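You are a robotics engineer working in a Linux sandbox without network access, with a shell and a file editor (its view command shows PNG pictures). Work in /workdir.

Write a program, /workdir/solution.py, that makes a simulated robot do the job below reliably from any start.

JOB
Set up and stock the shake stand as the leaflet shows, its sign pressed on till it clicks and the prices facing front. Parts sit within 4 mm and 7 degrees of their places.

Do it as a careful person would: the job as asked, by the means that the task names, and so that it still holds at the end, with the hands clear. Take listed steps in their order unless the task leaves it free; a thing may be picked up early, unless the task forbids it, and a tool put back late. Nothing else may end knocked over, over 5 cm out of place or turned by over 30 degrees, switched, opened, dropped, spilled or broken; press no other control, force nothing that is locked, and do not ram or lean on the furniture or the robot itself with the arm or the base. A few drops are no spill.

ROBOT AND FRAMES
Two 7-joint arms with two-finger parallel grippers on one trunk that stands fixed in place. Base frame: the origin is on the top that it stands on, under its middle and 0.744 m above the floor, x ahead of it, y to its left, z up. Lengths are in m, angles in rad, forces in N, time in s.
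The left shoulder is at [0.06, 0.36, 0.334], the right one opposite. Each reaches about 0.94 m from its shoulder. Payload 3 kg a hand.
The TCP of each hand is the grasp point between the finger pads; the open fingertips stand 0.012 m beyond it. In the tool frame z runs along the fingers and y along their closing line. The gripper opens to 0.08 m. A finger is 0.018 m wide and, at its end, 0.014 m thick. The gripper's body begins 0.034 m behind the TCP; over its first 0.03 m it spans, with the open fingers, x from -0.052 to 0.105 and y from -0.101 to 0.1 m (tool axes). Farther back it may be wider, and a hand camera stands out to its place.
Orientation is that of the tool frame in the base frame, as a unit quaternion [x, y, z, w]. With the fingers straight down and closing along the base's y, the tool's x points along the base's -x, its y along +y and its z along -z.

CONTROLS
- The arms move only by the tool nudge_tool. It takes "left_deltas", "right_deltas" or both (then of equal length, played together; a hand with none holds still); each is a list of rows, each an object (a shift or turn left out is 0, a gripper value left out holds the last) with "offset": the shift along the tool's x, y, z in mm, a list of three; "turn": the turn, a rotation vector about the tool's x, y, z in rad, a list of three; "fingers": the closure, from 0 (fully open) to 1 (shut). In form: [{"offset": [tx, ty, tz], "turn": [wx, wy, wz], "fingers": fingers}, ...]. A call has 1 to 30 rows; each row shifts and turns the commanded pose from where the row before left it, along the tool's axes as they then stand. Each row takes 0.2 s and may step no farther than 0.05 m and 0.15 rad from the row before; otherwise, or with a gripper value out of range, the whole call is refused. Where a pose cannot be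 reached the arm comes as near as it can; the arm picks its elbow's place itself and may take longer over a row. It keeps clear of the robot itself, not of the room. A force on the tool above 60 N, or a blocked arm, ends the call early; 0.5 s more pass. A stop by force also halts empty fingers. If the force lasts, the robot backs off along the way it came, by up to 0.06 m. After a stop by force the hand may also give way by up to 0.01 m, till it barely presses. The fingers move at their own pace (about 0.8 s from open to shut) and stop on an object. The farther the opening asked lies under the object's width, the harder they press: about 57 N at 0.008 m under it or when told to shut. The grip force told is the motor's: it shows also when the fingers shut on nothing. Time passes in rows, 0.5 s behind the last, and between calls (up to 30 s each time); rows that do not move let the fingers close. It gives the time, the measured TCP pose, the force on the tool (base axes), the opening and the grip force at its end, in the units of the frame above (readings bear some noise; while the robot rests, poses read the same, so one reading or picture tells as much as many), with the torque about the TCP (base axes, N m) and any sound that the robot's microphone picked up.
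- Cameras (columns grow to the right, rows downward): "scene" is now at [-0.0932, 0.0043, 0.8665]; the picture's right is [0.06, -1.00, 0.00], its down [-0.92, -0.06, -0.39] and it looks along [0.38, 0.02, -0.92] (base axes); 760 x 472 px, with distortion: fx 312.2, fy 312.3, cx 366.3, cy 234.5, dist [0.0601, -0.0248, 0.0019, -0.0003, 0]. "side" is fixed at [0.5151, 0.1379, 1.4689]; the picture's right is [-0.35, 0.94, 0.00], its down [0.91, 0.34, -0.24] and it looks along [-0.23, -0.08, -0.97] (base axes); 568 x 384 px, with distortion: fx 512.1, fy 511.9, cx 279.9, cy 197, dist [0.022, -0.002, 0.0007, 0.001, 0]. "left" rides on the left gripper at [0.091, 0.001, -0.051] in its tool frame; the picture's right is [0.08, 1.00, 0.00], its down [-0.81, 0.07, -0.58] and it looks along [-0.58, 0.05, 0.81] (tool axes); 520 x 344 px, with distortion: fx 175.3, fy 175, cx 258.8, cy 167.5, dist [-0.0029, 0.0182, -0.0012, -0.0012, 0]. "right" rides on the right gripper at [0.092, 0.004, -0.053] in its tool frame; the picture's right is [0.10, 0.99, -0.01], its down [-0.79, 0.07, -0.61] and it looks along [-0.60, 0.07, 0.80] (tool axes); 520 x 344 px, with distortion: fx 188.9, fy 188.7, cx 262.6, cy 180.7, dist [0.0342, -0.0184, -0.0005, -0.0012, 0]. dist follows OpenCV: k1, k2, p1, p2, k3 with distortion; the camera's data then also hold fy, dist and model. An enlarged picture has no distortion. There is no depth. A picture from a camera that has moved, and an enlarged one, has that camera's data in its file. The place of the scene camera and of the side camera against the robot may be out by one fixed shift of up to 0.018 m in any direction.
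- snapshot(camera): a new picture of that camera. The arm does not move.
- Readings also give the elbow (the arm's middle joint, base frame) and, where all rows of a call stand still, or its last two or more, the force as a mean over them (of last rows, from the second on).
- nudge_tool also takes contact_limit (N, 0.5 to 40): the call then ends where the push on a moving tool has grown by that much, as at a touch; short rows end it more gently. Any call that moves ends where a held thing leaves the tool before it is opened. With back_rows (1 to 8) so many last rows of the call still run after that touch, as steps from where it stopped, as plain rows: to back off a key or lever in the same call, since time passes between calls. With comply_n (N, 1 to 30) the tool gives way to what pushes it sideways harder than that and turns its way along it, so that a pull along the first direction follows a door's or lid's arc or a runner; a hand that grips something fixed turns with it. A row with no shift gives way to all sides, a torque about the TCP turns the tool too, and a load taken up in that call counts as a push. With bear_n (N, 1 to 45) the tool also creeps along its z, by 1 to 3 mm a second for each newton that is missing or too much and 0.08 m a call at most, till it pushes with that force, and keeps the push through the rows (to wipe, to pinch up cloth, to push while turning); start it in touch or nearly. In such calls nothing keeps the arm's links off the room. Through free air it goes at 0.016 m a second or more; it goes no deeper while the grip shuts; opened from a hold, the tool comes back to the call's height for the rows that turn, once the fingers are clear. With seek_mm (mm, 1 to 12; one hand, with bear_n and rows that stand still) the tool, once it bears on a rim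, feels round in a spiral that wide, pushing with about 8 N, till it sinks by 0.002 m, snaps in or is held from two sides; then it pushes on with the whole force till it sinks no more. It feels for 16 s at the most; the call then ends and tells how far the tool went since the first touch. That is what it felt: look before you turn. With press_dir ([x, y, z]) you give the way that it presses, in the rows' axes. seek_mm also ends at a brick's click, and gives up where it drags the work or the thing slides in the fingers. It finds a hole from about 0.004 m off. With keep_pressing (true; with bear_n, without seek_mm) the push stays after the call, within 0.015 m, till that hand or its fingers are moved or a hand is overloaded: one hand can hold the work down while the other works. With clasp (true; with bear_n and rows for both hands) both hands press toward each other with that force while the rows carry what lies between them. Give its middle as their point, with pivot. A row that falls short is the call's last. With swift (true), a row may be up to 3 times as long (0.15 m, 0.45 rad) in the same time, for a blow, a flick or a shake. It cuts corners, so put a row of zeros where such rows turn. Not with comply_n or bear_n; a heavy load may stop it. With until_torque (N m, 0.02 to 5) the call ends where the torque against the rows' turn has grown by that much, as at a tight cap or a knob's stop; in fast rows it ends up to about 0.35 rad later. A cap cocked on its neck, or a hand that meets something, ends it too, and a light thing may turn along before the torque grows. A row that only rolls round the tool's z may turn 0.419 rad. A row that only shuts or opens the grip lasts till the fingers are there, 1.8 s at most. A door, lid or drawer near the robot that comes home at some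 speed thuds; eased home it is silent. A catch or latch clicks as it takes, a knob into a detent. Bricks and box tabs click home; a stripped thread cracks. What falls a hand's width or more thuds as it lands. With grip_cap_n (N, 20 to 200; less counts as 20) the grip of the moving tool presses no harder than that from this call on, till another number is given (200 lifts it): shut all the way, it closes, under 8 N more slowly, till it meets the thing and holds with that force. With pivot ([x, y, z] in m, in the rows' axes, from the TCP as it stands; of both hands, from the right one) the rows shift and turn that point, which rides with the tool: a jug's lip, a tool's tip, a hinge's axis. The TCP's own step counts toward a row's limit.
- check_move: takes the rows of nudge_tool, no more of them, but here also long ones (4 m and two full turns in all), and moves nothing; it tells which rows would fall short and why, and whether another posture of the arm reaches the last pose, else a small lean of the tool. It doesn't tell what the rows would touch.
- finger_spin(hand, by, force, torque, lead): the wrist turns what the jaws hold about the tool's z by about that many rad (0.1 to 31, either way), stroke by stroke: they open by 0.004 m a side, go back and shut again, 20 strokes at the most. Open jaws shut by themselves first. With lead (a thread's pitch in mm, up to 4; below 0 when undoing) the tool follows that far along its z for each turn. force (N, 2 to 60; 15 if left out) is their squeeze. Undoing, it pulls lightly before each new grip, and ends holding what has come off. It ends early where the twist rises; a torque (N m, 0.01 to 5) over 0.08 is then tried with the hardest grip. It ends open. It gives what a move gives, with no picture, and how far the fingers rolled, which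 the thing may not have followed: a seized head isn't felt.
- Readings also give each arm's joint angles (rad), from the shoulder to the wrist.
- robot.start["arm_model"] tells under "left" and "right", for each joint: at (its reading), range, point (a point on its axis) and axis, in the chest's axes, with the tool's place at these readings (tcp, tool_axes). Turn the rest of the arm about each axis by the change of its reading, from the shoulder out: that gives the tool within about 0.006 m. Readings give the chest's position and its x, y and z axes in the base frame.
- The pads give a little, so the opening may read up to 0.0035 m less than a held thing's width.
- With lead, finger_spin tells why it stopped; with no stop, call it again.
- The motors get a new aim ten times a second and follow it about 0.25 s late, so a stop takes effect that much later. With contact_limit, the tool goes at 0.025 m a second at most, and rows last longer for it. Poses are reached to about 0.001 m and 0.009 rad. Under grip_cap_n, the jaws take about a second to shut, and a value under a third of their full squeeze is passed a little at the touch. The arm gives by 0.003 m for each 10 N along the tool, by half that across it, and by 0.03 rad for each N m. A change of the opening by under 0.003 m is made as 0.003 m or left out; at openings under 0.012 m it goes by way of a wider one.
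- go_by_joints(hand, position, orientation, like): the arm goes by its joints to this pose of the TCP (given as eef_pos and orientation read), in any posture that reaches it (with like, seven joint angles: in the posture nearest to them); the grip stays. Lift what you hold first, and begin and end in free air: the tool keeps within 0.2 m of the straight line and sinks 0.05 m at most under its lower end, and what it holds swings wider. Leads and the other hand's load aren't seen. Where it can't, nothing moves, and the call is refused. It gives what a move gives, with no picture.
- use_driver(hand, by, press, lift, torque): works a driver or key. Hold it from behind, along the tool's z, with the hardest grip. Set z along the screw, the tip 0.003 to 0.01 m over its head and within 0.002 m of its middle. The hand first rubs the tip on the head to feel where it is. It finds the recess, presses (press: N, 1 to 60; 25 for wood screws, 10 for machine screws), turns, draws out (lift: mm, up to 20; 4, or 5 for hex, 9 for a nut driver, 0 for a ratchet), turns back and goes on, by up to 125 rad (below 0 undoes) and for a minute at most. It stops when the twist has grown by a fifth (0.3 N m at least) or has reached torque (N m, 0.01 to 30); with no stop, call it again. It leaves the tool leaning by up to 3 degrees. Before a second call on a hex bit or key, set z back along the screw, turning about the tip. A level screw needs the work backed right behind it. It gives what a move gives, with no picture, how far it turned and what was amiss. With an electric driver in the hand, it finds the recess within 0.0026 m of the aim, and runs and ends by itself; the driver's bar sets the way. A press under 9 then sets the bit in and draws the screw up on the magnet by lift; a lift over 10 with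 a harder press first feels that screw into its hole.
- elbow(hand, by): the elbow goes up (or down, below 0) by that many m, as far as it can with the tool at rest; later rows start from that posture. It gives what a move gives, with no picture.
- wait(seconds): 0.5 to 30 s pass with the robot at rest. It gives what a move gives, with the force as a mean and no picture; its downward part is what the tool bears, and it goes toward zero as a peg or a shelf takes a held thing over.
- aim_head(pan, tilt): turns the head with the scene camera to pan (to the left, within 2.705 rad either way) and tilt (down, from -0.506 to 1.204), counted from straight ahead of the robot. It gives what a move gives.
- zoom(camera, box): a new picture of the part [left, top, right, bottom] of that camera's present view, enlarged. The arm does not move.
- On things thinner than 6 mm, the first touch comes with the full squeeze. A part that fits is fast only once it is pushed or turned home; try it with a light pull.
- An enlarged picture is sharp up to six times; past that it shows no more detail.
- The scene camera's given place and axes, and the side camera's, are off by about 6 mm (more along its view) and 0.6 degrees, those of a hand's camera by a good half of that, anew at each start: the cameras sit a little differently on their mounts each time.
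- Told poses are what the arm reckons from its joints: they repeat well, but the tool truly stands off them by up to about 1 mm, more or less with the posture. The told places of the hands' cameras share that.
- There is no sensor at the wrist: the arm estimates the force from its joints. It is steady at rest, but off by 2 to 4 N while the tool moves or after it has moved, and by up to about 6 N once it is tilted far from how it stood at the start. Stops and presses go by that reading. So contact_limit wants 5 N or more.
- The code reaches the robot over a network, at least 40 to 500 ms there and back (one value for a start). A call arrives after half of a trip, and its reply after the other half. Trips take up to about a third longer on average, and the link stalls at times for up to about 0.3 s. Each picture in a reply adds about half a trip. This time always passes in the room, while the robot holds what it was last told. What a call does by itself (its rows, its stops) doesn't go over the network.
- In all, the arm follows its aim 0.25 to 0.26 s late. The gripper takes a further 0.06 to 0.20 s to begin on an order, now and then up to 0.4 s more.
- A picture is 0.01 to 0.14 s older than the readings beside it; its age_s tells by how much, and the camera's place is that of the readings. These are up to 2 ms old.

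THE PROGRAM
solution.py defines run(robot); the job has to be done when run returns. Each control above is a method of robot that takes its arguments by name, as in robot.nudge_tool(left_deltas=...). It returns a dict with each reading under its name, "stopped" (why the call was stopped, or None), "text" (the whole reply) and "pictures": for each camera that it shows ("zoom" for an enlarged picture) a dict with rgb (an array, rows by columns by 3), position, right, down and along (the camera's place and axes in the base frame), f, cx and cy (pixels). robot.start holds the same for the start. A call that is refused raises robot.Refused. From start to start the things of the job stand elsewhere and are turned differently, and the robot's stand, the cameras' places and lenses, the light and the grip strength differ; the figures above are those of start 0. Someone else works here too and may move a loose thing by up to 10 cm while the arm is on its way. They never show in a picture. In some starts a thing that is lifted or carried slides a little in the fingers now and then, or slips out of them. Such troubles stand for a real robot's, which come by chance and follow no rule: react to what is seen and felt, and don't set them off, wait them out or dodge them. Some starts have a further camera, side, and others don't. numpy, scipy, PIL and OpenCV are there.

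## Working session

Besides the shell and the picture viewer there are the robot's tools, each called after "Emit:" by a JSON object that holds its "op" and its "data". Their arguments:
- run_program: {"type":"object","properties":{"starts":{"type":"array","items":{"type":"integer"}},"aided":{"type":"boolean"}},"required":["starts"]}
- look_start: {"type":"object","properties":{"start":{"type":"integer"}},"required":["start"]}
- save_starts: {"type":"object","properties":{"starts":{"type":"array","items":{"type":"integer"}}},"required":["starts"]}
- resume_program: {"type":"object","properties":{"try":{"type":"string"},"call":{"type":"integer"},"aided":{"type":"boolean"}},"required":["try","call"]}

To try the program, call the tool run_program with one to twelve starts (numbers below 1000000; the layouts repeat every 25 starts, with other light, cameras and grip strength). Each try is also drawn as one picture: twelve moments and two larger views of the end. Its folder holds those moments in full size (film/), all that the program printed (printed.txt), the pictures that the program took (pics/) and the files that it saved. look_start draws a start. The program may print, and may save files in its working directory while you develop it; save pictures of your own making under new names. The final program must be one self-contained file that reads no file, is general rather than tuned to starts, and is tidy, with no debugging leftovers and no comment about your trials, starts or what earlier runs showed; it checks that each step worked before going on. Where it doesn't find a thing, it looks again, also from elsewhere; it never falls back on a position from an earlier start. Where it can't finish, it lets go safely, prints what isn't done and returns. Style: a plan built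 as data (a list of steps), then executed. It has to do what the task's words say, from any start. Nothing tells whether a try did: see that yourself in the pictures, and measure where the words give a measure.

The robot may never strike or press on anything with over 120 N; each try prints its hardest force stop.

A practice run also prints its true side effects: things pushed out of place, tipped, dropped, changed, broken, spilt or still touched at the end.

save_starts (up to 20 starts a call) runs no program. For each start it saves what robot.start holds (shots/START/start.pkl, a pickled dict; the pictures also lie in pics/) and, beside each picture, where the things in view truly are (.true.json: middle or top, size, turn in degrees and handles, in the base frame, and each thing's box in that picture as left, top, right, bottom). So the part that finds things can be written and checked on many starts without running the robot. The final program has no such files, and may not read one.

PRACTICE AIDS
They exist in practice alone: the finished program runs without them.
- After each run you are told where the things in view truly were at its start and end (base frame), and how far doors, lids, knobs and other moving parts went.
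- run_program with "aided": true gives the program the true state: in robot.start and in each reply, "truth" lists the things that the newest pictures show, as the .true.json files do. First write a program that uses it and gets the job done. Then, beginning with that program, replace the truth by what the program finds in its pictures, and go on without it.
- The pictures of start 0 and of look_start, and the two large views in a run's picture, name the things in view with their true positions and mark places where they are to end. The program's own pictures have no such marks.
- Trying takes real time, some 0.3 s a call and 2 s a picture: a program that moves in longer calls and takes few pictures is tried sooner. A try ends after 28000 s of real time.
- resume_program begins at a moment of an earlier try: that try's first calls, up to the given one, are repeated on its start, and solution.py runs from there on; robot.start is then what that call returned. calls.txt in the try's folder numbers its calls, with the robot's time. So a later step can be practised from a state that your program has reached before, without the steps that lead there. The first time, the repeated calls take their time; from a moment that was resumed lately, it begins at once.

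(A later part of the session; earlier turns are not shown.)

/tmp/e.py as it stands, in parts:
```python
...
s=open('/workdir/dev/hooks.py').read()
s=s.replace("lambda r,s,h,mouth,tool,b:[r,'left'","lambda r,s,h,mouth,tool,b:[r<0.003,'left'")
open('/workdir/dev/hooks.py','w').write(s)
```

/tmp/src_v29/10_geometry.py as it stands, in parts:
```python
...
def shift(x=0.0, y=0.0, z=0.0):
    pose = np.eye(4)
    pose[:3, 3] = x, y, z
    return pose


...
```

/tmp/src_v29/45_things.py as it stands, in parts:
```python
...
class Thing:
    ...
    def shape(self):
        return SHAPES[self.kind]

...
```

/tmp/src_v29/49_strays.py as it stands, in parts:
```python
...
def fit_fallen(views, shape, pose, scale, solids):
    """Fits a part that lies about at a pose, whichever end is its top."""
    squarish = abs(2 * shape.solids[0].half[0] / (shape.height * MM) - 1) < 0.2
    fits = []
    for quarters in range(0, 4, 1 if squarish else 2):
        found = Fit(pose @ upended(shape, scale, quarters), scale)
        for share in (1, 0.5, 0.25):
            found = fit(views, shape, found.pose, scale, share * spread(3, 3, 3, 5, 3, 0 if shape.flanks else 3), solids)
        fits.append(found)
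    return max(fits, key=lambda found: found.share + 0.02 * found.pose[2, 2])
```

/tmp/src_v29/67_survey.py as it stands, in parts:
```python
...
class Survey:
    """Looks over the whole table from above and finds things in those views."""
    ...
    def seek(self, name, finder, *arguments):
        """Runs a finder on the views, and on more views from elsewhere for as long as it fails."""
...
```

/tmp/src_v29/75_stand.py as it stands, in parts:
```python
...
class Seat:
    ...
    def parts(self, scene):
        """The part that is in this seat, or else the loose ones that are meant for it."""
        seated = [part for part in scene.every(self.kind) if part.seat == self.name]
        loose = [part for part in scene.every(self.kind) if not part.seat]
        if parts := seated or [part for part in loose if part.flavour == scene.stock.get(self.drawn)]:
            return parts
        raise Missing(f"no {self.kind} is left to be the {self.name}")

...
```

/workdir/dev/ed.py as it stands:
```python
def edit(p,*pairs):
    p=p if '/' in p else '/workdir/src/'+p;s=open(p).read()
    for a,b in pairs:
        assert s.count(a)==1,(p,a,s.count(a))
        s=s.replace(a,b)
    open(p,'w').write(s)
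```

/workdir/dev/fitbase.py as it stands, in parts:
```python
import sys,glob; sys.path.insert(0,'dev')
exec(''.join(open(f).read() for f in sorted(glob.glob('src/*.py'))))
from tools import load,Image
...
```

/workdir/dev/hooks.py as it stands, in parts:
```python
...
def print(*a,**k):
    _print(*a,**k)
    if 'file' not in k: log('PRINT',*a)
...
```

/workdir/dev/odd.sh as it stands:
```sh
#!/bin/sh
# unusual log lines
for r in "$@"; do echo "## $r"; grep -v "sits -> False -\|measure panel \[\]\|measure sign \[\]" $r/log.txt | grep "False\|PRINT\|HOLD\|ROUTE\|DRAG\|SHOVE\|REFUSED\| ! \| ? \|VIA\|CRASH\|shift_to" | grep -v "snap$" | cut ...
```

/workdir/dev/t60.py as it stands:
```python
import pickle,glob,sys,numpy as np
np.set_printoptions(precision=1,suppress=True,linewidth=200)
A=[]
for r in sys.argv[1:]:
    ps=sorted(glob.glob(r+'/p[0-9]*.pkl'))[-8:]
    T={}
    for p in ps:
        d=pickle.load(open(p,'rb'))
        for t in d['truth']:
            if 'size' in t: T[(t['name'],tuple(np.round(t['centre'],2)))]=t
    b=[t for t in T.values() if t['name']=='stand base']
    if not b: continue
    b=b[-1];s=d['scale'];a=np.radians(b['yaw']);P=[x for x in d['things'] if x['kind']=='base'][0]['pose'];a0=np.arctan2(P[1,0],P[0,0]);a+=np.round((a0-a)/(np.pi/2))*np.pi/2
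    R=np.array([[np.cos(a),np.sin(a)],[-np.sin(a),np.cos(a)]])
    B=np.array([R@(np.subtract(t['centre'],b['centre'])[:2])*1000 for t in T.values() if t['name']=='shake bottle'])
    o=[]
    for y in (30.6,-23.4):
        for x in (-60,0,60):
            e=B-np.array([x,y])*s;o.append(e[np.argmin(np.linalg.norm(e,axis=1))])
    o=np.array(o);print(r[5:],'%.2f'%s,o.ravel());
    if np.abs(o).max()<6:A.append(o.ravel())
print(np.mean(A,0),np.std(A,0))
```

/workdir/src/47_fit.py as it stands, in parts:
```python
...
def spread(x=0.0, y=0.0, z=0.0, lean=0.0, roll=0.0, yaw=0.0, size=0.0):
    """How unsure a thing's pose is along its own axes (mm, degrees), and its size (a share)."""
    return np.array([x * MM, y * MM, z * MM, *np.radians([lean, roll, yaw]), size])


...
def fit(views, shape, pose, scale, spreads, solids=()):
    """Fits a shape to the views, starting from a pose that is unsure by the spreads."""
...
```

View /workdir/runs/043_start411/film.png

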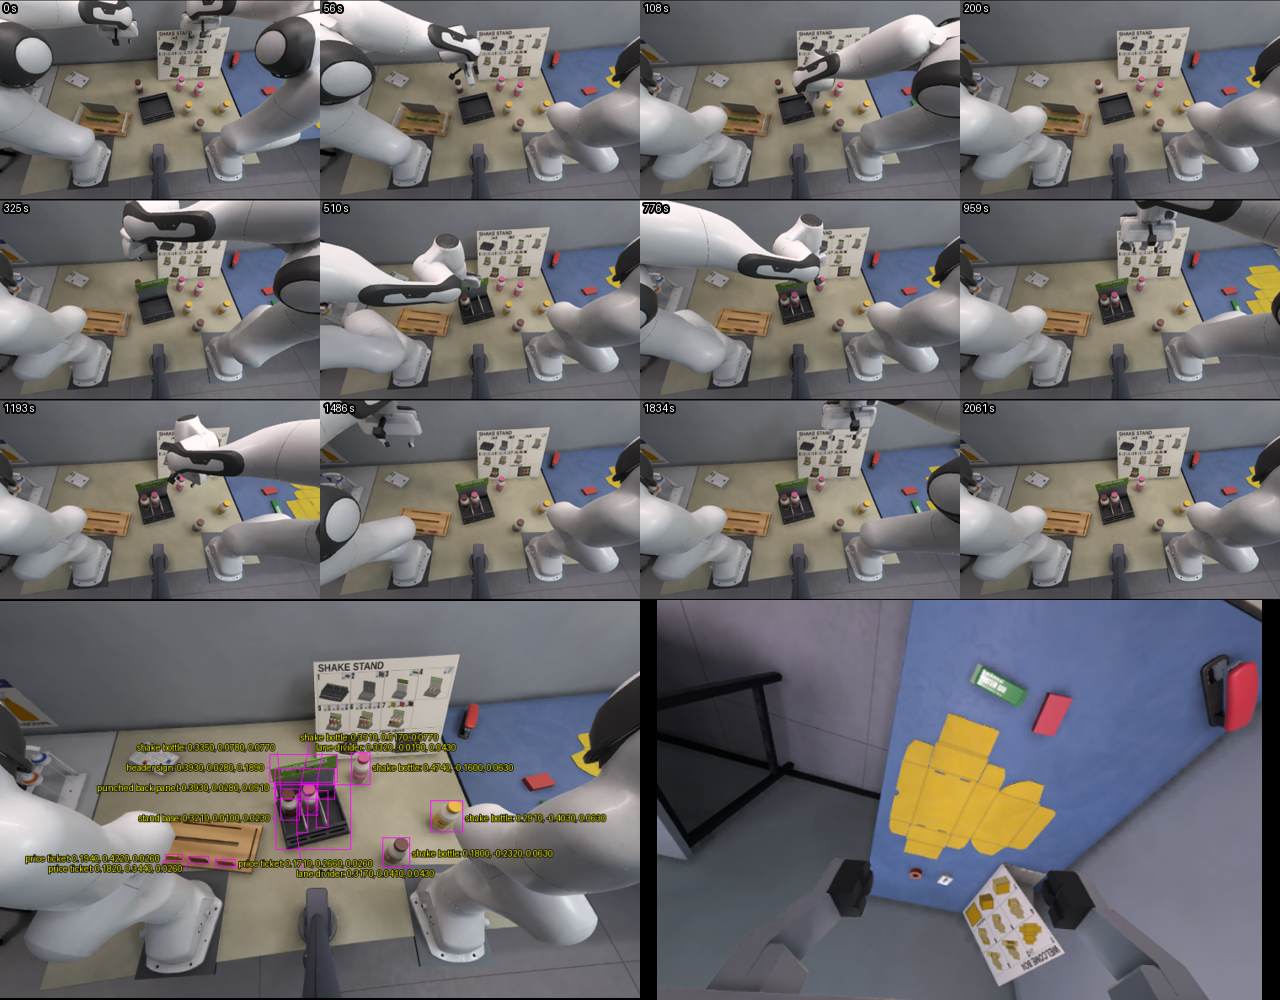

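```bash
cd /workdir && grep "grasp ->" runs/043_start411/log.txt | cut -c1-80 | head; sed -n 258,265p runs/043_start411/calls.txt | cut -c1-260; for s in 407 418 409 413 414 424 400 404; do W=150 dev/odd.sh runs/043_start$s | grep -v "ROUTE\|DRAG\|shift_to\|touch None\|VERDICT\|set up and" | head -12; done
```

```text
[86|217|793] grasp -> 0.0032 0.0031 53.2
[114|287|897] grasp -> 0.0038 0.0042 52.7
[146|348|966] grasp -> 0.0032 0.0031 52.9
[177|412|1033] grasp -> 0.0032 0.0031 53.0
[206|470|1094] grasp -> 0.0344 0.0355 52.4
[234|530|1158] grasp -> 0.0359 0.0355 52.9
[259|585|1222] grasp -> 0.0344 0.0355 53.0
258 583.7 s nudge_tool
259 585.4 s nudge_tool
260 587.0 s nudge_tool
261 588.7 s nudge_tool
262 590.8 s go_by_joints
263 593.8 s go_by_joints
264 595.1 s wait
265 598.1 s go_by_joints
## runs/043_start407
[190|433|940]    REFUSED go_by_joints was refused: it found no way there; nothing moved left [-0.305, 0.063, -0.07, 2.766, 2.587, -0.318, -1.276] [-0.
[234|521|1042]   measure divider [] False 0.00/0.00 moved [0.0, 0.0, 0.0] [0.0, 0.0, -0.0] TRUE [-28.4, 0.1, 92.8] yaw -0.1 tilt 0
[256|567|1100]    REFUSED go_by_joints was refused: it found no way there; nothing moved left [1.82, 0.906, -1.613, 2.88, 1.051, 1.192, -0.717] [1.932
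[260|577|1110]    REFUSED go_by_joints was refused: it found no way there; nothing moved left [1.513, -0.29, -0.361, 2.072, 1.007, 0.614, 1.035] [1.56
[262|580|1114]    REFUSED go_by_joints was refused: it found no way there; nothing moved left [1.396, -0.12, -0.318, 2.349, 1.599, 0.175, 1.367] [1.56
[272|601|1139]   measure divider [] False 0.00/0.00 moved [-0.0, 0.0, 0.0] [0.0, 0.0, 0.0] TRUE [-1.1, 63.7, -0.2] yaw -0.1 tilt 0
[414|922|1442] next_move -> left ticket 1 cost 5.01 grip 0.05 ('VIA', ([236.0, 589.0, 3.0], -82))
[429|964|1469]    REFUSED go_by_joints was refused: it found no way there; nothing moved left [-1.121, 0.19, 0.4, 2.637, 0.073, -0.408, 0.922] [-1.233
[453|1021|1519]    REFUSED go_by_joints was refused: it found no way there; nothing moved left [-0.62, -0.674, 0.333, 2.672, -1.038, 0.426, -3.327] [-
[481|1079|1568]    REFUSED go_by_joints was refused: it found no way there; nothing moved left [1.344, 1.403, -1.44, 2.923, 1.225, 1.457, 1.777] [0.92
[486|1096|1581]    REFUSED go_by_joints was refused: it found no way there; nothing moved left [-0.276, -0.59, 0.436, 2.571, -1.199, 0.419, -3.215] [-
## runs/043_start418
[89|195|329]   measure panel [17] False 0.76/0.29 moved [-2.4, 1.1, 0.1] [3.6, -0.0, 0.0] TRUE [0.0, -4.5, 0.6] yaw -0.2 tilt 3
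[180|372|890] sink -> False left [-0.1, -0.1, 4.2] open 0.0038 F [0.2, 0.4, 1.5]
[182|376|894] measure_hold HOLD
[232|450|980]   measure divider [] False 0.00/0.00 moved [0.0, 0.0, 0.0] [0.0, 0.0, 0.0] TRUE [-29.1, -0.8, 92.8] yaw -0.0 tilt 0
[262|500|1029]   measure divider [] False 0.00/0.00 moved [0.0, 0.0, 0.0] [0.0, 0.0, 0.0] TRUE [-0.4, 57.8, -0.2] yaw -0.0 tilt 0
[426|785|1313] sink -> False left [-0.0, 0.1, 8.9] open 0.0443 F [1.2, -0.1, 3.1]
[428|788|1317] measure_hold HOLD
## runs/043_start409
[189|404|834]   measure divider [] False 0.00/0.00 moved [0.0, -0.0, 0.0] [0.0, 0.0, -0.0] TRUE [-26.9, 0.7, 92.0] yaw -0.1 tilt 0
[223|470|915]   measure divider [] False 0.00/0.00 moved [0.0, 0.0, 0.0] [0.0, 0.0, -0.0] TRUE [0.4, 58.1, 0.0] yaw -0.1 tilt 0
[344|713|1166]    ! nudge_tool stopped in row 4 (right hand): the held thing left the tool None
[344|713|1166] PRINT put in the front right bottle: the bottle slipped out of the fingers
[386|802|1264]    ! nudge_tool stopped in row 5 (right hand): the held thing left the tool None
[386|802|1264] PRINT put in the front right bottle: the bottle slipped out of the fingers
[504|1039|1507]   measure ticket [115] False 0.62/0.53 moved [0.1, -0.2, 0.7] [0.3, -0.0, -0.0] TRUE [0.7, 1.0, -4.3] yaw -0.1 tilt 3
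[504|1039|1507] measure_hold HOLD
[576|1144|1611] sits -> False [3.1, 0.1]
[576|1144|1611]   measure ticket [] False 0.00/0.00 moved [0.0, -0.0, 0.0] [0.0, 0.0, 0.0] TRUE [0.8, -2.7, -0.1] yaw 0.1 tilt 0
## runs/043_start413
[163|460|1041]    REFUSED go_by_joints was refused: it found no way there; nothing moved left [-0.082, 0.159, -0.096, 2.587, 2.717, -0.38, 1.71] [0.14
[164|460|1041]    REFUSED go_by_joints was refused: it found no way there; nothing moved left [-0.082, 0.159, -0.096, 2.587, 2.717, -0.38, 1.71] [0.02
[210|569|1157]   measure divider [] False 0.00/0.00 moved [0.0, -0.0, 0.0] [0.0, 0.0, -0.0] TRUE [-28.0, -1.8, 91.8] yaw -0.0 tilt 0
[245|637|1222]   measure divider [] False 0.00/0.00 moved [0.0, 0.0, 0.0] [0.0, 0.0, -0.0] TRUE [0.7, 64.1, -0.2] yaw 0.0 tilt 0
[326|810|1376] sits -> False [2.6, 0.0]
[326|810|1376] shove SHOVE bottle
## runs/043_start414
[167|328|920] sits -> False [1.2, 0.3]
[219|416|1012]   measure divider [] False 0.00/0.00 moved [0.0, 0.0, 0.0] [0.0, 0.0, -0.0] TRUE [-26.2, 0.9, 92.3] yaw -0.0 tilt 0
[250|462|1061]   measure divider [] False 0.00/0.00 moved [0.0, 0.0, 0.0] [0.0, 0.0, 0.0] TRUE [-0.0, 62.4, -0.7] yaw 0.0 tilt 0
## runs/043_start424
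[162|309|657]   measure divider [] False 0.00/0.00 moved [0.0, -0.0, 0.0] [0.0, 0.0, -0.0] TRUE [-28.2, 0.2, 92.2] yaw 0.1 tilt 0
[192|364|724]   measure divider [] False 0.00/0.00 moved [0.0, 0.0, 0.0] [0.0, 0.0, 0.0] TRUE [-0.1, 60.3, 0.2] yaw 0.0 tilt 0
[354|675|1063]    REFUSED go_by_joints was refused: it found no way there; nothing moved right [0.834, 0.766, 0.312, 1.449, 0.422, 1.131, 1.134] [1.01
[382|724|1109]    REFUSED go_by_joints was refused: it found no way there; nothing moved left [-0.248, -0.45, 1.061, 2.463, -1.281, -0.197, -2.929] [-
## runs/043_start400
[121|254|650]    REFUSED go_by_joints was refused: it found no way there; nothing moved left [-0.342, 0.126, -0.157, 2.749, -2.635, -0.382, -2.473] [0
[122|254|650]    REFUSED go_by_joints was refused: it found no way there; nothing moved left [-0.342, 0.126, -0.157, 2.749, -2.635, -0.382, -2.473] [-
[171|338|752]   measure divider [] False 0.00/0.00 moved [-0.0, 0.0, 0.0] [0.0, 0.0, -0.0] TRUE [-28.8, -0.1, 92.3] yaw 0.1 tilt 0
[202|392|811]   measure divider [] False 0.00/0.00 moved [-0.0, 0.0, 0.0] [0.0, 0.0, -0.0] TRUE [-0.5, 55.8, -0.7] yaw 0.2 tilt 0
[292|559|985]   measure bottle [67] False 0.62/0.32 moved [0.5, -0.2, 0.3] [-0.1, 0.2, 0.0] TRUE [0.4, -0.2, -4.8] yaw 28.1 tilt 0
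[292|559|985] measure_hold HOLD
[324|630|1057]    REFUSED go_by_joints was refused: it found no way there; nothing moved right [0.782, 0.677, -1.473, 2.068, 0.023, 2.044, 0.576] [0.4
[325|630|1057]    REFUSED go_by_joints was refused: it found no way there; nothing moved right [0.782, 0.677, -1.473, 2.068, 0.023, 2.044, 0.576] [0.5
[413|772|1194]   measure ticket [88] False 0.88/0.00 moved [-0.0, 0.7, -0.8] [-1.0, -0.0, -0.0] TRUE [-0.2, 0.2, -7.4] yaw -0.1 tilt 3
[413|772|1194] measure_hold HOLD
[419|785|1221]    REFUSED go_by_joints was refused: it found no way there; nothing moved right [-2.443, 0.923, 1.667, 1.934, 0.651, 1.175, 0.733] [-2.
## runs/043_start404
[130|282|915] sink -> False left [0.6, 0.5, 34.0] open 0.0031 F [1.6, -0.3, -2.8]
[132|284|919] measure_hold HOLD
[156|322|969] sits -> False [4.0, 0.5]
[156|322|969] shove SHOVE panel
[189|376|1040]    REFUSED go_by_joints was refused: it found no way there; nothing moved left [-0.038, 0.147, -0.394, 2.73, -2.69, -0.435, 0.433] [0.4
[192|384|1044]    REFUSED go_by_joints was refused: it found no way there; nothing moved left [0.386, -0.469, -0.367, 2.896, -2.66, -0.283, -0.457] [0
[194|386|1047]    REFUSED go_by_joints was refused: it found no way there; nothing moved left [0.403, -0.351, -0.199, 2.697, -1.709, -0.199, -0.534] [
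[239|470|1144]   measure divider [] False 0.00/0.00 moved [0.0, -0.0, 0.0] [0.0, 0.0, 0.0] TRUE [-29.0, -0.6, 92.5] yaw -0.1 tilt 0
[271|528|1215]   measure divider [] False 0.00/0.00 moved [-0.0, 0.0, 0.0] [0.0, 0.0, -0.0] TRUE [1.0, 60.9, -0.5] yaw -0.1 tilt 0
```

```bash
cd /workdir && awk '/=====.*check the/{on=1} on' runs/043_start409/log.txt | cut -c1-170 | grep "ticket\|sits\|PRINT\|base" | tail -12; python dev/t60.py runs/043_*
```

```text
[568|1134|1602]   measure ticket [134, 136] True 0.83/0.79 moved [1.0, -3.1, -0.0] [0.1, -0.0, 0.8] TRUE [-0.6, 3.4, -0.1] yaw 0.5 tilt 0
[576|1144|1611]   measure base [139, 141] True 0.93/0.92 moved [-0.1, -0.0, 0.0] [0.0, 0.0, 0.0] TRUE [0.2, 1.5, -0.1] yaw 0.2 tilt 0
[576|1144|1611]   measure ticket [138, 140] True 0.77/0.53 moved [-0.6, 3.0, -0.1] [-0.1, 0.0, 0.0] TRUE [0.8, -2.7, -0.1] yaw 0.1 tilt 0
[576|1144|1611] sits -> False [3.1, 0.1]
[576|1144|1611]   measure ticket [] False 0.00/0.00 moved [0.0, -0.0, 0.0] [0.0, 0.0, 0.0] TRUE [0.8, -2.7, -0.1] yaw 0.1 tilt 0
[584|1155|1619]   measure base [143, 145] True 0.89/0.85 moved [-0.0, 0.0, 0.0] [0.0, 0.0, 0.1] TRUE [0.3, 1.5, -0.1] yaw 0.1 tilt 0
[584|1155|1619]   measure ticket [142, 144] True 0.98/0.98 moved [-0.5, -0.5, -0.4] [-0.0, 0.0, -0.2] TRUE [0.7, 0.9, 0.2] yaw 0.3 tilt 0
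[584|1155|1619] sits -> True [0.8, 0.2]
[584|1155|1619]   measure ticket [134, 136] True 0.92/0.90 moved [0.3, -0.3, -0.1] [0.0, 0.0, 0.4] TRUE [0.1, -0.3, 0.4] yaw -0.7 tilt 0
[584|1155|1619] sits -> True [1.0, 0.7]
[585|1159|1621] PRINT The stand is set up and stocked.
[585|1159|1621] PRINT VERDICT worst 2.1
043_start400 0.95 [-0.5 -0.   0.6 -1.2  0.7 -0.5 -0.  -1.3 -1.4  1.9  0.7 -0.9]
043_start401 1.00 [-0.8  1.3 -0.2 -0.1  1.5 -0.8 -0.6 -0.5  0.  -1.9  0.9 -1.5]
043_start404 1.01 [ 1.3 -0.1  1.5 -1.   0.6  0.   1.3  0.7 -0.6 -1.3  0.5 -1.2]
043_start407 1.06 [-0.3 -0.2 -0.8  0.6 -0.4 -0.6 -0.3  0.   0.1 -0.2 -0.4 -0.4]
043_start409 0.97 [ 0.3  0.6 -0.1 -1.6 -1.4 -0.9 -0.4 -0.   0.8 -1.2 -0.2 -2.6]
043_start411 1.04 [  0.   -1.9   0.5  -1.1 -62.2  -1.1   0.   54.5   0.5  55.2 -62.2  55.2]
043_start413 1.07 [-2.2  0.6 -0.4 -0.4 -0.8  0.9 -0.2 -0.1  0.8  1.7  0.7 -0.6]
043_start414 1.02 [-0.5 -1.6  0.7 -1.7  0.   0.8 -0.8 -0.4  0.4 -0.4  1.7 -0.5]
043_start418 0.96 [-0.2 -0.7  0.5 -0.9 -0.9 -0.6  1.8 -2.5 -0.3 -1.  -0.6 -0.9]
043_start424 1.00 [ 1.   0.4  0.   0.4  0.   1.4 -0.  -0.6 -0.  -1.6  1.  -0.6]
[-0.2  0.   0.2 -0.7 -0.1 -0.   0.1 -0.5 -0.  -0.5  0.5 -1. ] [1.  0.8 0.7 0.8 0.9 0.8 0.8 0.9 0.7 1.3 0.7 0.6]
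```

```bash
cd /workdir && ls runs/043_start409 | grep -v "^p[0-9]\|^state" ; ls runs/043_start409/film runs/043_start409/pics | head -30; python - <<'E'
exec(open('/workdir/dev/ed.py').read())
edit('49_strays.py',('''        for share in (1, 0.5, 0.25):
            found = fit(views, shape, found.pose, scale, share * spread(3, 3, 3, 5, 3, 0 if shape.flanks else 3), solids)''',
'''        for spreads in np.outer((1, 0.5, 0.25), spread(3, 3, 3, 5, 3, 0 if shape.flanks else 3)):
            found = fit(views, shape, found.pose, scale, spreads, solids)'''))
import ast,re,glob,collections
src=''.join(open(f).read() for f in sorted(glob.glob('src/*.py')))
t=ast.parse(src);cnt=collections.Counter(re.findall(r'\w+',src))
for n in ast.walk(t):
    if isinstance(n,(ast.FunctionDef,ast.ClassDef)) and cnt[n.name]<2: print('unused def',n.name)
    if isinstance(n,ast.Name) and isinstance(n.ctx,ast.Store) and cnt[n.id]<2: print('unused name',n.id)
    if isinstance(n,ast.Attribute) and isinstance(n.ctx,ast.Store) and len(re.findall(r'\.'+n.attr+r'\b',src))<2: print('unused attr',n.attr)
    if isinstance(n,ast.alias) and cnt[n.asname or n.name]<2: print('unused import',n.name)
    if isinstance(n,ast.FunctionDef):
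        loads={x.id for x in ast.walk(n) if isinstance(x,ast.Name) and isinstance(x.ctx,ast.Load)}
        for x in ast.walk(n):
            if isinstance(x,ast.Name) and isinstance(x.ctx,ast.Store) and x.id not in loads and x.id!='_': print('unused local',n.name,x.id)
        for a in n.args.args:
            if a.arg not in loads and a.arg!='self': print('unused arg',n.name,a.arg)
import builtins,symtable
st=symtable.symtable(src,'s','exec');G={s.get_name() for s in st.get_symbols() if s.is_assigned() or s.is_imported() or s.is_namespace()}
def walk(s):
    for y in s.get_symbols():
        if y.is_global() and y.is_referenced() and y.get_name() not in G and not hasattr(builtins,y.get_name()): print('UNDEFINED',s.get_name(),y.get_name())
    for c in s.get_children(): walk(c)
walk(st)
E
awk 'length>120{print FILENAME":"FNR": "length}' src/*.py
```

```text
calls.txt
film
film.png
log.txt
pics
printed.txt
solution.py
swings.txt
truth.txt
runs/043_start409/film:
00_0s.png
01_49s.png
02_89s.png
03_128s.png
04_205s.png
05_291s.png
06_366s.png
07_516s.png
08_711s.png
09_893s.png
10_1046s.png
11_1159s.png

runs/043_start409/pics:
000_left.json
000_left.png
000_right.json
000_right.png
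000_scene.json
000_scene.png
000_side.json
000_side.png
001_left.json
001_left.png
002_right.json
002_right.png
011_right.json
011_right.png
014_right.json
unused def run
```

```bash
cd /workdir && cat src/67_survey.py src/68_search.py
```

```text
# ---------------------------------------------------------------------------
# Finding the things of the job, and reading the leaflet
# ---------------------------------------------------------------------------

POSTS = (("right", 0.28, -0.45), ("right", 0.32, -0.12), ("left", 0.28, 0.4), ("left", 0.32, 0.08))
POST_SHIFTS = ((0.0, 0.0), (0.07, -0.09), (-0.06, 0.09))

# The slots of the rack: what stands in each, where, and how it is turned.
SIGN_SLOT = 5
RACK_SLOTS = (("panel", 0, 55, 0), ("sign", 0, SIGN_SLOT, 0), ("divider", -135, 0, 90), ("divider", 135, 0, 90),
              ("ticket", -75, -55, 0), ("ticket", 0, -55, 0), ("ticket", 75, -55, 0))

# How loosely each kind of part stands where it was last seen or put.
PLAY = {"panel": spread(1.2, 0.8, 0.3, 2, 0, 0.3), "sign": spread(1.2, 0.5, 0.3, 0.2, 0, 0.2),
        "divider": spread(1.2, 0.7, 0.3, 0.4, 0, 0.4), "ticket": spread(1.2, 0.9, 0.3, 0.2, 0, 1),
        "bottle": spread(3, 3, 0.2), "base": spread(1, 1, yaw=0.4), "rack": spread(1.5, 1.5, yaw=0.5, size=0.003)}
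ASKEW = spread(4, 4, 5, 5, 5, 4)
UNSEEN = shift(0.3, 0, -1)
CAP_TOP, CAP_FLANK = ring(9, 124)[:, 0], ring(17, 116)[:, 0]
PRICE_FIELD = MM * grid(np.linspace(-18, 18, 37), [0], np.linspace(15, 37, 12)).reshape(37, 12, 3)


def likest(colours, wanted):
    """Pairs each colour with one of the wanted ones, so that they agree best in all; gives the indices."""
    differences = (np.array(colours)[:, None] - np.array(wanted)) @ (np.eye(3) - 0.2)
    return linear_sum_assignment((differences ** 2).sum(axis=2))[1]


def print_on(face):
    """How sharply the shade changes from place to place on a ticket's face."""
    shades = np.log(face.mean(axis=2))
    return np.abs(shades[2:] - shades[:-2])


def turn_frame(part, own_turn):
    """Takes a part to stand another way round on its spot."""
    part.pose, part.spot = part.pose @ own_turn, replace(part.spot, offset=part.spot.offset @ own_turn)


class Survey:
    """Looks over the whole table from above and finds things in those views."""

    def __init__(self, scene):
        self.scene = scene
        self.views = []
        self.size_spread = 0.05
        self.leaflet = None
        self.lane_colours = []
        self.cap_colours = {}

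    def look_over(self, dx, dy):
        for hand, x, y in POSTS:
            viewpoints = self.scene.viewpoints(hand, np.array([[x + dx, y + dy, 0]]), [UP], 0.52, rolls=1)
            for _, joints, _ in viewpoints:
                with suppress(NoWay):
                    self.views.append(self.scene.view_from(hand, joints))

    def seek(self, name, finder, *arguments):
        """Runs a finder on the views, and on more views from elsewhere for as long as it fails."""
        for number, post_shift in enumerate(POST_SHIFTS):
            if number or not self.views:
                self.look_over(*post_shift)
            with suppress(NoWay):
                if finder(*arguments):
                    return
        raise Missing(f"cannot find {name}")

    def hunt(self, kind, count, without=(), area=WORK_AREA):
        scene = self.scene
        for view in self.views:
            view.pose = view.told @ scene.mounts[view.camera]
        known = [solid.grown(4 * MM) for solid in scene.solids(without)]
        return hunt(self.views, kind, scene.table, scene.scale, known + scene.furniture[1:], count, area)

    def find_leaflet(self):
        """Finds the leaflet and the wall behind it, and marks where other things seem to stand."""
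        scene, shape = self.scene, SHAPES["leaflet"]
        del scene.furniture[1:]
        found = max((fit(self.views, shape, pose, size, spread(8, 8, 3, 0, 0, 2, 0.04))
                     for _, pose, size in self.hunt("leaflet", 7, area=FAR_SIDE)), key=lambda found: found.share)
        if found.share < 0.65:
            return False
        self.leaflet = moved(found.pose, found.scale, np.zeros(7)) @ SHEET
        easel = shape.solids[0].placed(found.pose, found.scale).grown(5 * MM)
        scene.furniture = [WALL.placed(self.wall_behind(found.pose[:3, 3], easel)), easel]
        scene.unexplored = [box((-160, 160), (-80, 80), (0, 170)).placed(self.hunt("rack", 2)[0][1])]
        scene.unexplored += [drum(30, (0, 135)).placed(pose) for _, pose, _ in self.hunt("bottle", 14)]
        return True

    def wall_behind(self, place, easel):
        """The pose of the wall's foot: the clearest line on the table close behind the leaflet's place."""
        xs, ys, steps = np.arange(-0.1, 0.35, 0.004), np.arange(-0.7, 1.2, 0.02), 0
        ground = place + grid(xs, ys, [0]).reshape(len(xs), len(ys), 3)
        for view in self.views:
            shades = np.log(cv2.GaussianBlur(view.colours(ground), (3, 3), 0) + 8)
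            shown = view.shows(ground.reshape(-1, 3), [easel]).reshape(ground.shape[:2])
            steps += np.minimum(np.linalg.norm(shades[4:] - shades[:-4], axis=2), 0.6) * shown[4:] * shown[:-4]
        lines = itertools.product(np.arange(0.1, 0.135, 0.004), np.arange(-0.14, 0.141, 0.005))
        behind, slant = max(lines, key=lambda line: steps[np.searchsorted(xs[2:], line[0] - line[1] * ys),
                                                          np.arange(len(ys))].sum())
        return shift(*place) @ shift(behind) @ turn(z=slant)

    def find_support(self, support):
        """Finds the base or the rack with all that it carries, for the first time or near where it last stood."""
        seen, load = support.pose is not UNSEEN, [support, *self.scene.resting_on(support)]
        area = support.pose[:2, 3:] + [-0.15, 0.15] if seen else WORK_AREA
        return ((seen and self.locate(support, support.pose))
                or any(self.locate(support, pose) for _, pose, _ in self.hunt(support.kind, 2, load, area)))

    def locate(self, support, pose):
        """Looks whether a support stands close to a pose, either way round, and measures it there."""
        scene = self.scene
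        load = [support, *scene.resting_on(support)]
        shape, hiding = assembly(load, scene.scale), scene.solids(load)
        points = apply(pose, np.concatenate([shape.edges[:, 0], apply(HALF_TURN, shape.edges[:, 0])]))
        view = scene.look_at(points, directions(range(0, 360, 60), [75]), 0.35, hiding, 0.03)
        fits = [self.fit_support(view, shape, start, hiding) for start in (pose, pose @ HALF_TURN)]
        fits += [self.fit_support(view, shape, found.pose @ HALF_TURN, hiding) for found in fits]
        best = max(fits, key=lambda found: found.share)
        if best.share < 0.68 or best.firmness < 0.55:
            return False
        scene.correct(support, shift(*best.pose[:2, 3], scene.table) @ turn(z=yaw_of(best.pose)))
        for panel in set(load) & set(scene.every("panel")):
            scene.measure(panel, [view], PLAY["panel"])
        return True

    def fit_support(self, view, shape, pose, hiding):
        found, size = Fit(pose, self.scene.scale), self.size_spread
        for spreads in (spread(10, 8, yaw=3, size=size), spread(2, 2, 0, 8 * size, 8 * size, 1, size / 3)):
            found = fit([view], shape, found.pose, found.scale, spreads, hiding)
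        return found

    def unlike_views(self, hand, thing):
        """Views of a thing from near and far, each from a side and at a slant unlike the others."""
        scene, used = self.scene, []
        points, hiding = scene.points(thing), scene.solids([thing]) + scene.unexplored

        def merit(viewpoint):
            cost, _, camera = viewpoint
            return min((0.5 * gap_between(camera, other)[1] + 2 * np.linalg.norm(camera[2, :3] - other[2, :3])
                        + np.linalg.norm(camera[:3, 2] - other[:3, 2]) for other in used), default=0) - 0.25 * cost

        for distance, count in ((0.21, 3), (0.36, 5)):
            viewpoints = scene.viewpoints(hand, points, directions(range(0, 360, 60), (50, 68)), distance, hiding)
            viewpoints = viewpoints[:max(6, sum(cost < 1.6 for cost, _, _ in viewpoints))]
            while viewpoints and len(used) < count:
                viewpoints.sort(key=merit)
                _, joints, camera = viewpoints.pop()
                with suppress(NoWay):
                    view = scene.view_from(hand, joints, points)
                    used.append(camera)
                    yield view

    def calibrate(self):
        """Learns the cameras' mounts, the table's height and the parts' size from views of the base."""
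        scene, matches = self.scene, []
        base = scene.the("base")
        for hand in sorted(HANDS, key=lambda name: scene.is_at(name, PARKED)):
            fits = [self.fit_support(view, base.shape, base.pose, scene.unexplored)
                    for view in self.unlike_views(hand, base)]
            fits = [found for found in fits if found.share > 0.7]
            if len(fits) < 3:
                raise Trouble(f"the {hand} camera cannot make out the base")
            matches += [found.matches[0] for found in fits]
        base.pose, scene.scale, scene.mounts = calibrate(matches, base.pose, scene.scale, scene.mounts)
        scene.table, self.size_spread = base.pose[2, 3], 0.004

    def find_base(self):
        self.scene.things = [Thing("base", UNSEEN)]
        self.seek("the base", self.find_support, self.scene.the("base"))

    def find_rack(self):
        scene, rack = self.scene, Thing("rack", UNSEEN)
        scene.things = [scene.the("base"), rack]
        for kind, x, y, yaw in RACK_SLOTS:
            spot = scene.spot(rack, (x, y, RACK_FLOOR), turn(z=np.radians(yaw)))
            scene.things.append(Thing(kind, spot.pose, spot))
        self.seek("the rack", self.find_support, rack)

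    def find_bottles(self):
        """Finds all the bottles, and their flavours."""
        scene, shape, found = self.scene, SHAPES["bottle"], []
        flavours, hiding = list(scene.stock.values()), scene.solids()
        for likeness, pose, _ in self.hunt("bottle", len(flavours) + 6):
            bottle = fit(self.views, shape, pose, scene.scale, spread(4, 4, 0.5), hiding)
            if bottle.share > 0.62 and all(gap_between(bottle.pose, other)[0] > 0.04 for _, other in found):
                found.append((likeness + bottle.share, bottle.pose))
                hiding += Thing("bottle", bottle.pose).solids(scene.scale)
        if len(found) < len(flavours):
            return False
        poses = [pose for _, pose in sorted(found, key=lambda place: -place[0])[:len(flavours)]]
        bottles = [Thing("bottle", pose, Spot(pose)) for pose in poses]
        scene.things, scene.unexplored = scene.things + bottles, []
        colours = [self.cap_colour(pose, CAP_TOP) for pose in poses]
        self.name_flavours(bottles, colours, flavours)
        self.cap_colours = {bottle.flavour: colour for bottle, colour in zip(bottles, colours)}
        return True

    def cap_colour(self, pose, points):
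        """The colour, against the table's, of points on the cap of a bottle at that pose."""
        scene = self.scene
        points, solids = apply(pose, scene.scale * points), scene.solids() + Thing("bottle", pose).solids(scene.scale)
        seen = [(log_colour(view, points, solids), bare_table(view)) for view in self.views]
        return np.median([cap - table for cap, table in seen if cap is not None] or [np.zeros(3)], axis=0)

    def name_flavours(self, parts, colours, flavours):
        for part, index in zip(parts, likest(colours, [self.lane_colours[flavour] for flavour in flavours])):
            part.flavour = flavours[index]

    def read_leaflet(self):
        """Reads from the drawing which flavour goes where; a flavour is the number of the lane that it heads."""
        scene, sheet = self.scene, self.leaflet
        size = np.linalg.norm(sheet[:3, 0])
        pose, drawing = sheet @ np.diag([1 / size] * 3 + [1]), Shape([], rectangle(*DRAWING, 0, 4), 0)
        for elevations in ((55, 65), (80,), (45,)):
            view = scene.look_at(apply(sheet, drawing.edges[:, 0]), directions((-125, -90, -55), elevations, pose),
                                 0.28, scene.solids(), 0.03)
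            found = fit([view], drawing, pose, size, spread(6, 6, yaw=1, size=0.01), scene.solids())
            page = moved(found.pose, found.scale, np.zeros(7))
            caps = {(row, lane): log_colour(view, apply(page @ shift(x * MM, y * MM), ring(3, 0)[:, 0]), scene.solids())
                    for row, y in DRAWN_ROWS.items() for lane, x in enumerate(DRAWN_LANES)}
            if found.share > 0.6 and all(colour is not None for colour in caps.values()):
                self.lane_colours = [caps["front", lane] for lane in range(len(LANES))]
                scene.stock = {place: int(likest([colour], self.lane_colours)[0]) for place, colour in caps.items()}
                return
        raise Trouble("cannot read the leaflet's drawing")

    def read_tickets(self):
        """Learns each ticket's flavour, and turns its frame so that the price is on its front."""
        scene, colours = self.scene, {}
        tickets = scene.every("ticket")
        faces = np.concatenate([apply(ticket.pose, scene.scale * PRICE_FIELD[::6, ::3]) for ticket in tickets])
        for azimuths, elevations in (((-90, -70, -110), (35, 50, 62)), ((-60, -120), (40, 55)), ((-90,), (25, 68))):
            ways = directions([*azimuths, *np.negative(azimuths)], elevations, tickets[0].pose)
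            with suppress(NoWay):
                hand = scene.look_at(faces.reshape(-1, 3), ways, 0.22, scene.solids(tickets)).camera
                for ticket in tickets:
                    if colours.get(ticket) is None:
                        colours[ticket] = self.read_ticket(ticket, scene.picture(hand, scene.points(ticket)))
                if all(colour is not None for colour in colours.values()):
                    return self.name_flavours(tickets, list(colours.values()), range(len(LANES)))
        raise Missing("cannot read all the tickets")

    def read_ticket(self, ticket, view):
        """The colour of the face that the view shows, or None. A blank face is the ticket's back."""
        if (face := self.face_of(ticket, view)) is None:
            return None
        if (print_on(face).mean() > 0.04) == (apply(inverse(ticket.pose), view.eye)[1] > 0):
            turn_frame(ticket, HALF_TURN)
        return np.log(np.median(face, axis=(0, 1)))

    def face_of(self, ticket, view):
        """A small picture of that face of a ticket which the view shows, or None."""
        scene = self.scene
        if not scene.measure(ticket, [view], PLAY["ticket"]):
            return None
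        side = np.sign(apply(inverse(ticket.pose), view.eye)[1])
        points = apply(ticket.pose @ shift(y=2 * MM * side), scene.scale * PRICE_FIELD)
        if view.shows(points.reshape(-1, 3), scene.solids([ticket])).mean() < 0.9:
            return None
        return cv2.GaussianBlur(view.colours(points), (3, 3), 0) + 8


# ---------------------------------------------------------------------------
# Finding things again that have fallen or been moved
# ---------------------------------------------------------------------------

# The logarithms of the parts' red, green and blue against the table's; bottles and tickets also have their flavour's.
PAINTS = {"panel": [(-0.2, -0.2, -0.12), (-0.7, -0.7, -0.62)], "sign": [(-0.25, 0.05, -0.7)], "ticket": [],
          "divider": [(0.31, 0.36, 0.39), (-0.13, -0.15, -0.17)], "bottle": [(0.26, 0.31, 0.34)]}
TABLE_TOP = box((140, 600), (-420, 550), (-50, 10))


def merit_of(found):
    """How well the pictures bear out a fit; one that they show little of counts less."""
    return (found.share + found.firmness) / 2 * min(found.shown / 0.25, 1)


class Search:
    """Looks for what is no longer where it was."""

    def __init__(self, survey):
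        self.survey, self.scene = survey, survey.scene

    def look_again(self):
        """Finds the base, the rack, the loose parts and all that is lost anew."""
        scene, survey = self.scene, self.survey
        survey.views = []
        if not scene.every("bottle"):
            return
        for kind in ("base", "rack"):
            survey.seek(f"the {kind}", survey.find_support, scene.the(kind))
        for part in scene.things:
            loose = part.kind == "bottle" and part.spot and not part.support
            if part.askew or (loose and not scene.measure(part, survey.views, PLAY["bottle"], 0.62, 0.45)):
                scene.lose(part)
        self.find_lost()

    def find_lost(self):
        """Finds all that is lost. A part that was laid down is first looked for where it was let go."""
        scene = self.scene
        while scene.lost:
            part = scene.lost[0]
            if not (part.origin.askew and self.examine(part, scene.middle(part, part.origin.pose), [part.origin.pose])):
                self.survey.seek(f"the {part.kind}", self.find, part)
        self.survey.views = []

    def find(self, part):
        """Looks closely at each place where a lost part may be, till it is found."""
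        survey, last = self.survey, part.pose[:3, 3] * [1, 1, 0]
        guesses = [spot.pose for spot in (part.origin, part.goal) if spot]
        if part.kind == "bottle":
            guesses += [pose for _, pose, _ in survey.hunt("bottle", 3)]
        fits = self.fits(part, survey.views, last, 0.6 if part.kind == "bottle" else 0.35, guesses)
        guesses = [found.pose for found in fits[:3]] + guesses[:2]
        places = [self.scene.middle(part, pose) for pose in guesses] + [last]
        while places:
            if self.examine(part, places[0], guesses):
                return True
            places = [place for place in places if np.linalg.norm((place - places[0])[:2]) > 0.06]
        return False

    def fits(self, part, views, near, reach, guesses):
        """Fits of a lost part to the views, at the guessed poses and wherever its paint shows; best first."""
        scene, paints = self.scene, PAINTS[part.kind]
        if part.flavour is not None:
            paints = paints + [depth * self.survey.cap_colours[part.flavour] for depth in (0.55, 1, 1.5)]
        supports = scene.the("rack"), scene.the("base")
        backdrops = [[TABLE_TOP], *[support.solids(scene.scale) for support in supports]]
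        clues = [Clues(view, paints, backdrops, scene.solids([*supports, *scene.lost]) + scene.furniture)
                 for view in views]
        poses = [pose for _, pose in hunt_fallen(clues, part.shape, scene.scale, scene.table, near, reach, 3)]
        poses += [pose for pose in guesses if np.linalg.norm(pose[:2, 3] - near[:2]) < reach]
        fits = [fit_fallen(views, part.shape, pose, scene.scale, scene.solids()) for pose in poses]
        fellows = Obstacles([solid for fellow in scene.every(part.kind) for solid in fellow.solids(scene.scale)])
        return sorted((found for found in fits if fellows.distance(scene.middle(part, found.pose)) > 1.5 * MM),
                      key=merit_of, reverse=True)

    def examine(self, part, place, guesses):
        """Looks for a lost part about a place, from three sides; tells whether it is there."""
        scene, views = self.scene, []
        middle = np.maximum(place, (-np.inf, -np.inf, scene.table + 0.022))
        field_of_view = grid(*[np.linspace(-1, 1, 3) * (0.09 if part.kind == "ticket" else 0.13)] * 2, [0])
        for azimuth in (0, 120, 240):
            ways = directions((azimuth, azimuth - 30, azimuth + 30), (50, 68))
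            with suppress(NoWay):
                hand = scene.look_at(middle + 0.3 * field_of_view, ways, 0.3, scene.solids()).camera
                views.append(scene.picture(hand, middle + field_of_view, 0))
        for found in self.fits(part, views, place, 0.12, guesses)[:1] if len(views) > 1 else ():
            if part.kind == "bottle":
                part = self.lost_bottle_at(found.pose)
            if merit_of(found) > (0.55 if self.own_spots_at(part, found.pose) else 0.75):
                spot = self.spot_at(part, found.pose)
                scene.lost.remove(part)
                part.pose, part.spot = spot.pose, spot
                part.fallen |= spot.askew
                return True
        return False

    def lost_bottle_at(self, pose):
        colour = self.survey.cap_colour(pose, CAP_TOP if pose[2, 2] > 0.7 else CAP_FLANK)
        bottles = [part for part in self.scene.lost if part.kind == "bottle"]
        return bottles[likest([colour], [self.survey.cap_colours[bottle.flavour] for bottle in bottles])[0]]

    def own_spots_at(self, part, pose):
        """Of the spots that a part came from and went to, those that a pose agrees with."""
        points = self.scene.points(Thing(part.kind, pose))
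        play = 0.005 + 0.03 * points[:, 2].max()
        return [spot for spot in (part.origin, part.goal)
                if spot and Obstacles(part.solids(self.scene.scale, spot.pose)).distance(points).max() < play]

    def spot_at(self, part, pose):
        """The spot of a part found at a pose. It may have dropped into the place that it came from or went to."""
        scene = self.scene
        for spot in self.own_spots_at(part, pose):
            if spot.support and not spot.askew:
                return spot
        if part.kind == "bottle":
            if pose[2, 2] > 0.99 and abs(pose[2, 3] - scene.table) < 0.005:
                return Spot(shift(*pose[:2, 3], scene.table))
            pose = pose @ turn(z=np.arctan2(pose[2, 1], pose[2, 0]))
        if part.kind == "ticket":
            pose = min((pose @ upended(part.shape, scene.scale, quarters) @ face
                        for quarters in (0, 2) for face in (np.eye(4), HALF_TURN)),
                       key=lambda like: gap_between(like, part.pose)[1])
        return Spot(pose, way_out=None)

    def orient(self, ticket):
        """Turns the frame of a ticket that stands again, so that its name is over its price and both on its front."""
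        scene = self.scene
        for _ in range(2):
            ways = directions((-90, -65, -115), (35, 50, 62), ticket.pose)
            face = self.survey.face_of(ticket, scene.look_at(scene.points(ticket), ways, 0.22, scene.solids([ticket])))
            if face is None:
                break
            price, name = print_on(face)[8:-8, 1:6].mean(), print_on(face)[:, 8:].mean()
            if price > 0.06:
                if name < 0.16 * price:
                    turn_frame(ticket, upended(ticket.shape, scene.scale, 2))
                return
            turn_frame(ticket, HALF_TURN)
        scene.lose(ticket)
        raise Missing("cannot read the ticket that fell")
```

```bash
cd /workdir && python - <<'E'
exec(open('/workdir/dev/ed.py').read())
edit('68_search.py',('''        """Finds the base, the rack, the loose parts and all that is lost anew."""
        scene, survey = self.scene, self.survey
        survey.views = []
''','''        """Finds anew: the leaflet while it is unread; later the base, the rack and the loose and lost parts."""
        scene, survey = self.scene, self.survey
        survey.views = []
        if not scene.stock:
            survey.seek("the leaflet", survey.find_leaflet)
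'''))
E
cat > dev/x9.py <<'E'
_mp=make_plan
make_plan=lambda:_mp()[:6]
_rl=Survey.read_leaflet
def rl(s):
    if not DEV.get('once'):
        DEV['once']=1;s.leaflet=shift(0,0.09,0)@s.leaflet
    return _rl(s)
Survey.read_leaflet=rl
E
./mk dev/x9.py; cat src/30_solids.py src/77_room.py src/78_righting.py | grep -n '#\|"""' | cut -c1-150 | head -60
```

```text
3:# ---------------------------------------------------------------------------
4:# Solids, and the shapes of the robot's body and hands
5:# ---------------------------------------------------------------------------
9:    """A box, or a cylinder about its z axis, given by its middle and half sizes."""
23:        """Points spread over the solid."""
34:    """A box from its spans in mm."""
40:    """An upright cylinder from its measures in mm."""
47:    """Many solids, stacked for fast queries."""
60:        """Signed distance from each point to the nearest solid."""
70:        """Which points the solids, taken smaller by depth all round, hide from the eye."""
92:# Balls (x, y, z, radius) in the tool frame: the gripper's body, the block on it and its camera.
127:    """The head, its pole and the feet of the arms."""
133:# ---------------------------------------------------------------------------
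134:# Making room, where the base stands too close to the robot or to the furniture
135:# ---------------------------------------------------------------------------
137:# What is asked of a place for the base: the highest cost of a move, and the room to spare about it.
143:    """Whether each part could be held in its seat at less than that cost, with the base at that pose."""
157:    """Whether the parts could be brought to their seats, were the base that much nearer to the rack than that pose.
160:    """
172:    """The room that a thing has to slide over the table with its load. From a tight place it may only move away."""
186:        """For each place within reach, the offsets that lead there in the fewest straight steps."""
202:    """The room that the base and the hand need for a drag along a route."""
215:    """A move that takes a loose bottle out of the room that the solids fill, if one stands in it."""
228:    """The scene as it would be with the bottles taken out of a route's way."""
236:    """The offsets by which to drag the base to where the stand is easy to build; none, if it will do where it is."""
256:# ---------------------------------------------------------------------------
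257:# Choosing how to stand a fallen part up again
258:# ---------------------------------------------------------------------------
261:    """Free spots for a fallen part, by stages: upright, on end, and flat just over the table."""
272:    """The first of the fewest moves, each of less than that cost, that stand a fallen part up by way of the stages."""
285:    """The best move that slides a lying plate toward open table under the fingertips."""
```

Emit:
{"op": "run_program", "data": {"starts": [402], "aided": true}}

```text
start 402: the program ran to its end; ended at 149 s after 82 calls; force stops 0; side effects: none; picture: runs/044_start402/film.png
truly, at the start (base frame, m): stand base middle [0.374, 0.146, 0.014], turned -8.0 degrees; punched back panel middle [0.465, 0.477, 0.071], turned -55.0 degrees; lane divider middle [0.346, 0.558, 0.025], turned 125.0 degrees; lane divider middle [0.502, 0.338, 0.025], turned 125.0 degrees; price ticket middle [0.379, 0.416, 0.017], turned 125.0 degrees; shake bottle middle [0.202, 0.236, 0.052], turned -97.0 degrees; shake bottle middle [0.464, -0.112, 0.052], turned -81.0 degrees; price ticket middle [0.422, 0.355, 0.017], turned 125.0 degrees; shake bottle middle [0.24, -0.074, 0.052], turned -119.0 degrees; shake bottle middle [0.231, -0.258, 0.052], turned -136.0 degrees; price ticket middle [0.336, 0.477, 0.017], turned 125.0 degrees; shake bottle middle [0.354, -0.214, 0.052], turned -113.0 degrees; shake bottle middle [0.432, -0.031, 0.052], turned 145.0 degrees; header sign middle [0.428, 0.451, 0.025], turned 125.0 degrees; stand leaflet middle [0.649, -0.168, 0.122], turned -89.0 degrees; slotted block middle [0.424, 0.448, -0.001], turned -55.0 degrees
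truly, at the end (base frame, m): stand base middle [0.374, 0.146, 0.014], turned -8.0 degrees; punched back panel middle [0.465, 0.477, 0.071], turned -55.0 degrees; lane divider middle [0.346, 0.558, 0.025], turned 125.0 degrees; lane divider middle [0.502, 0.338, 0.025], turned 125.0 degrees; price ticket middle [0.379, 0.416, 0.017], turned 125.0 degrees; shake bottle middle [0.202, 0.236, 0.052], turned -97.0 degrees; shake bottle middle [0.464, -0.112, 0.052], turned -81.0 degrees; price ticket middle [0.422, 0.355, 0.017], turned 125.0 degrees; shake bottle middle [0.24, -0.074, 0.052], turned -119.0 degrees; shake bottle middle [0.231, -0.258, 0.052], turned -136.0 degrees; price ticket middle [0.336, 0.477, 0.017], turned 125.0 degrees; shake bottle middle [0.354, -0.214, 0.052], turned -113.0 degrees; shake bottle middle [0.432, -0.031, 0.052], turned 145.0 degrees; header sign middle [0.428, 0.451, 0.025], turned 125.0 degrees; slotted block middle [0.424, 0.448, -0.001], turned -55.0 degrees; calculator middle [0.613, 0.57, 0.0], turned -35.0 degrees
truly, parts that move: stapler arm turns from 0 (shut) to 9 (open) degrees: -0 at the start, -0 to -0 on the way, -0 at the end
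The stand is set up and stocked.
VERDICT worst 295.5 back panel [42.3, 270.3, -7.3] -47 3 sign [0.5, -50.1, -138.3] -0 0 left divider [205.5, -128.6, -7.7] 43 0
```

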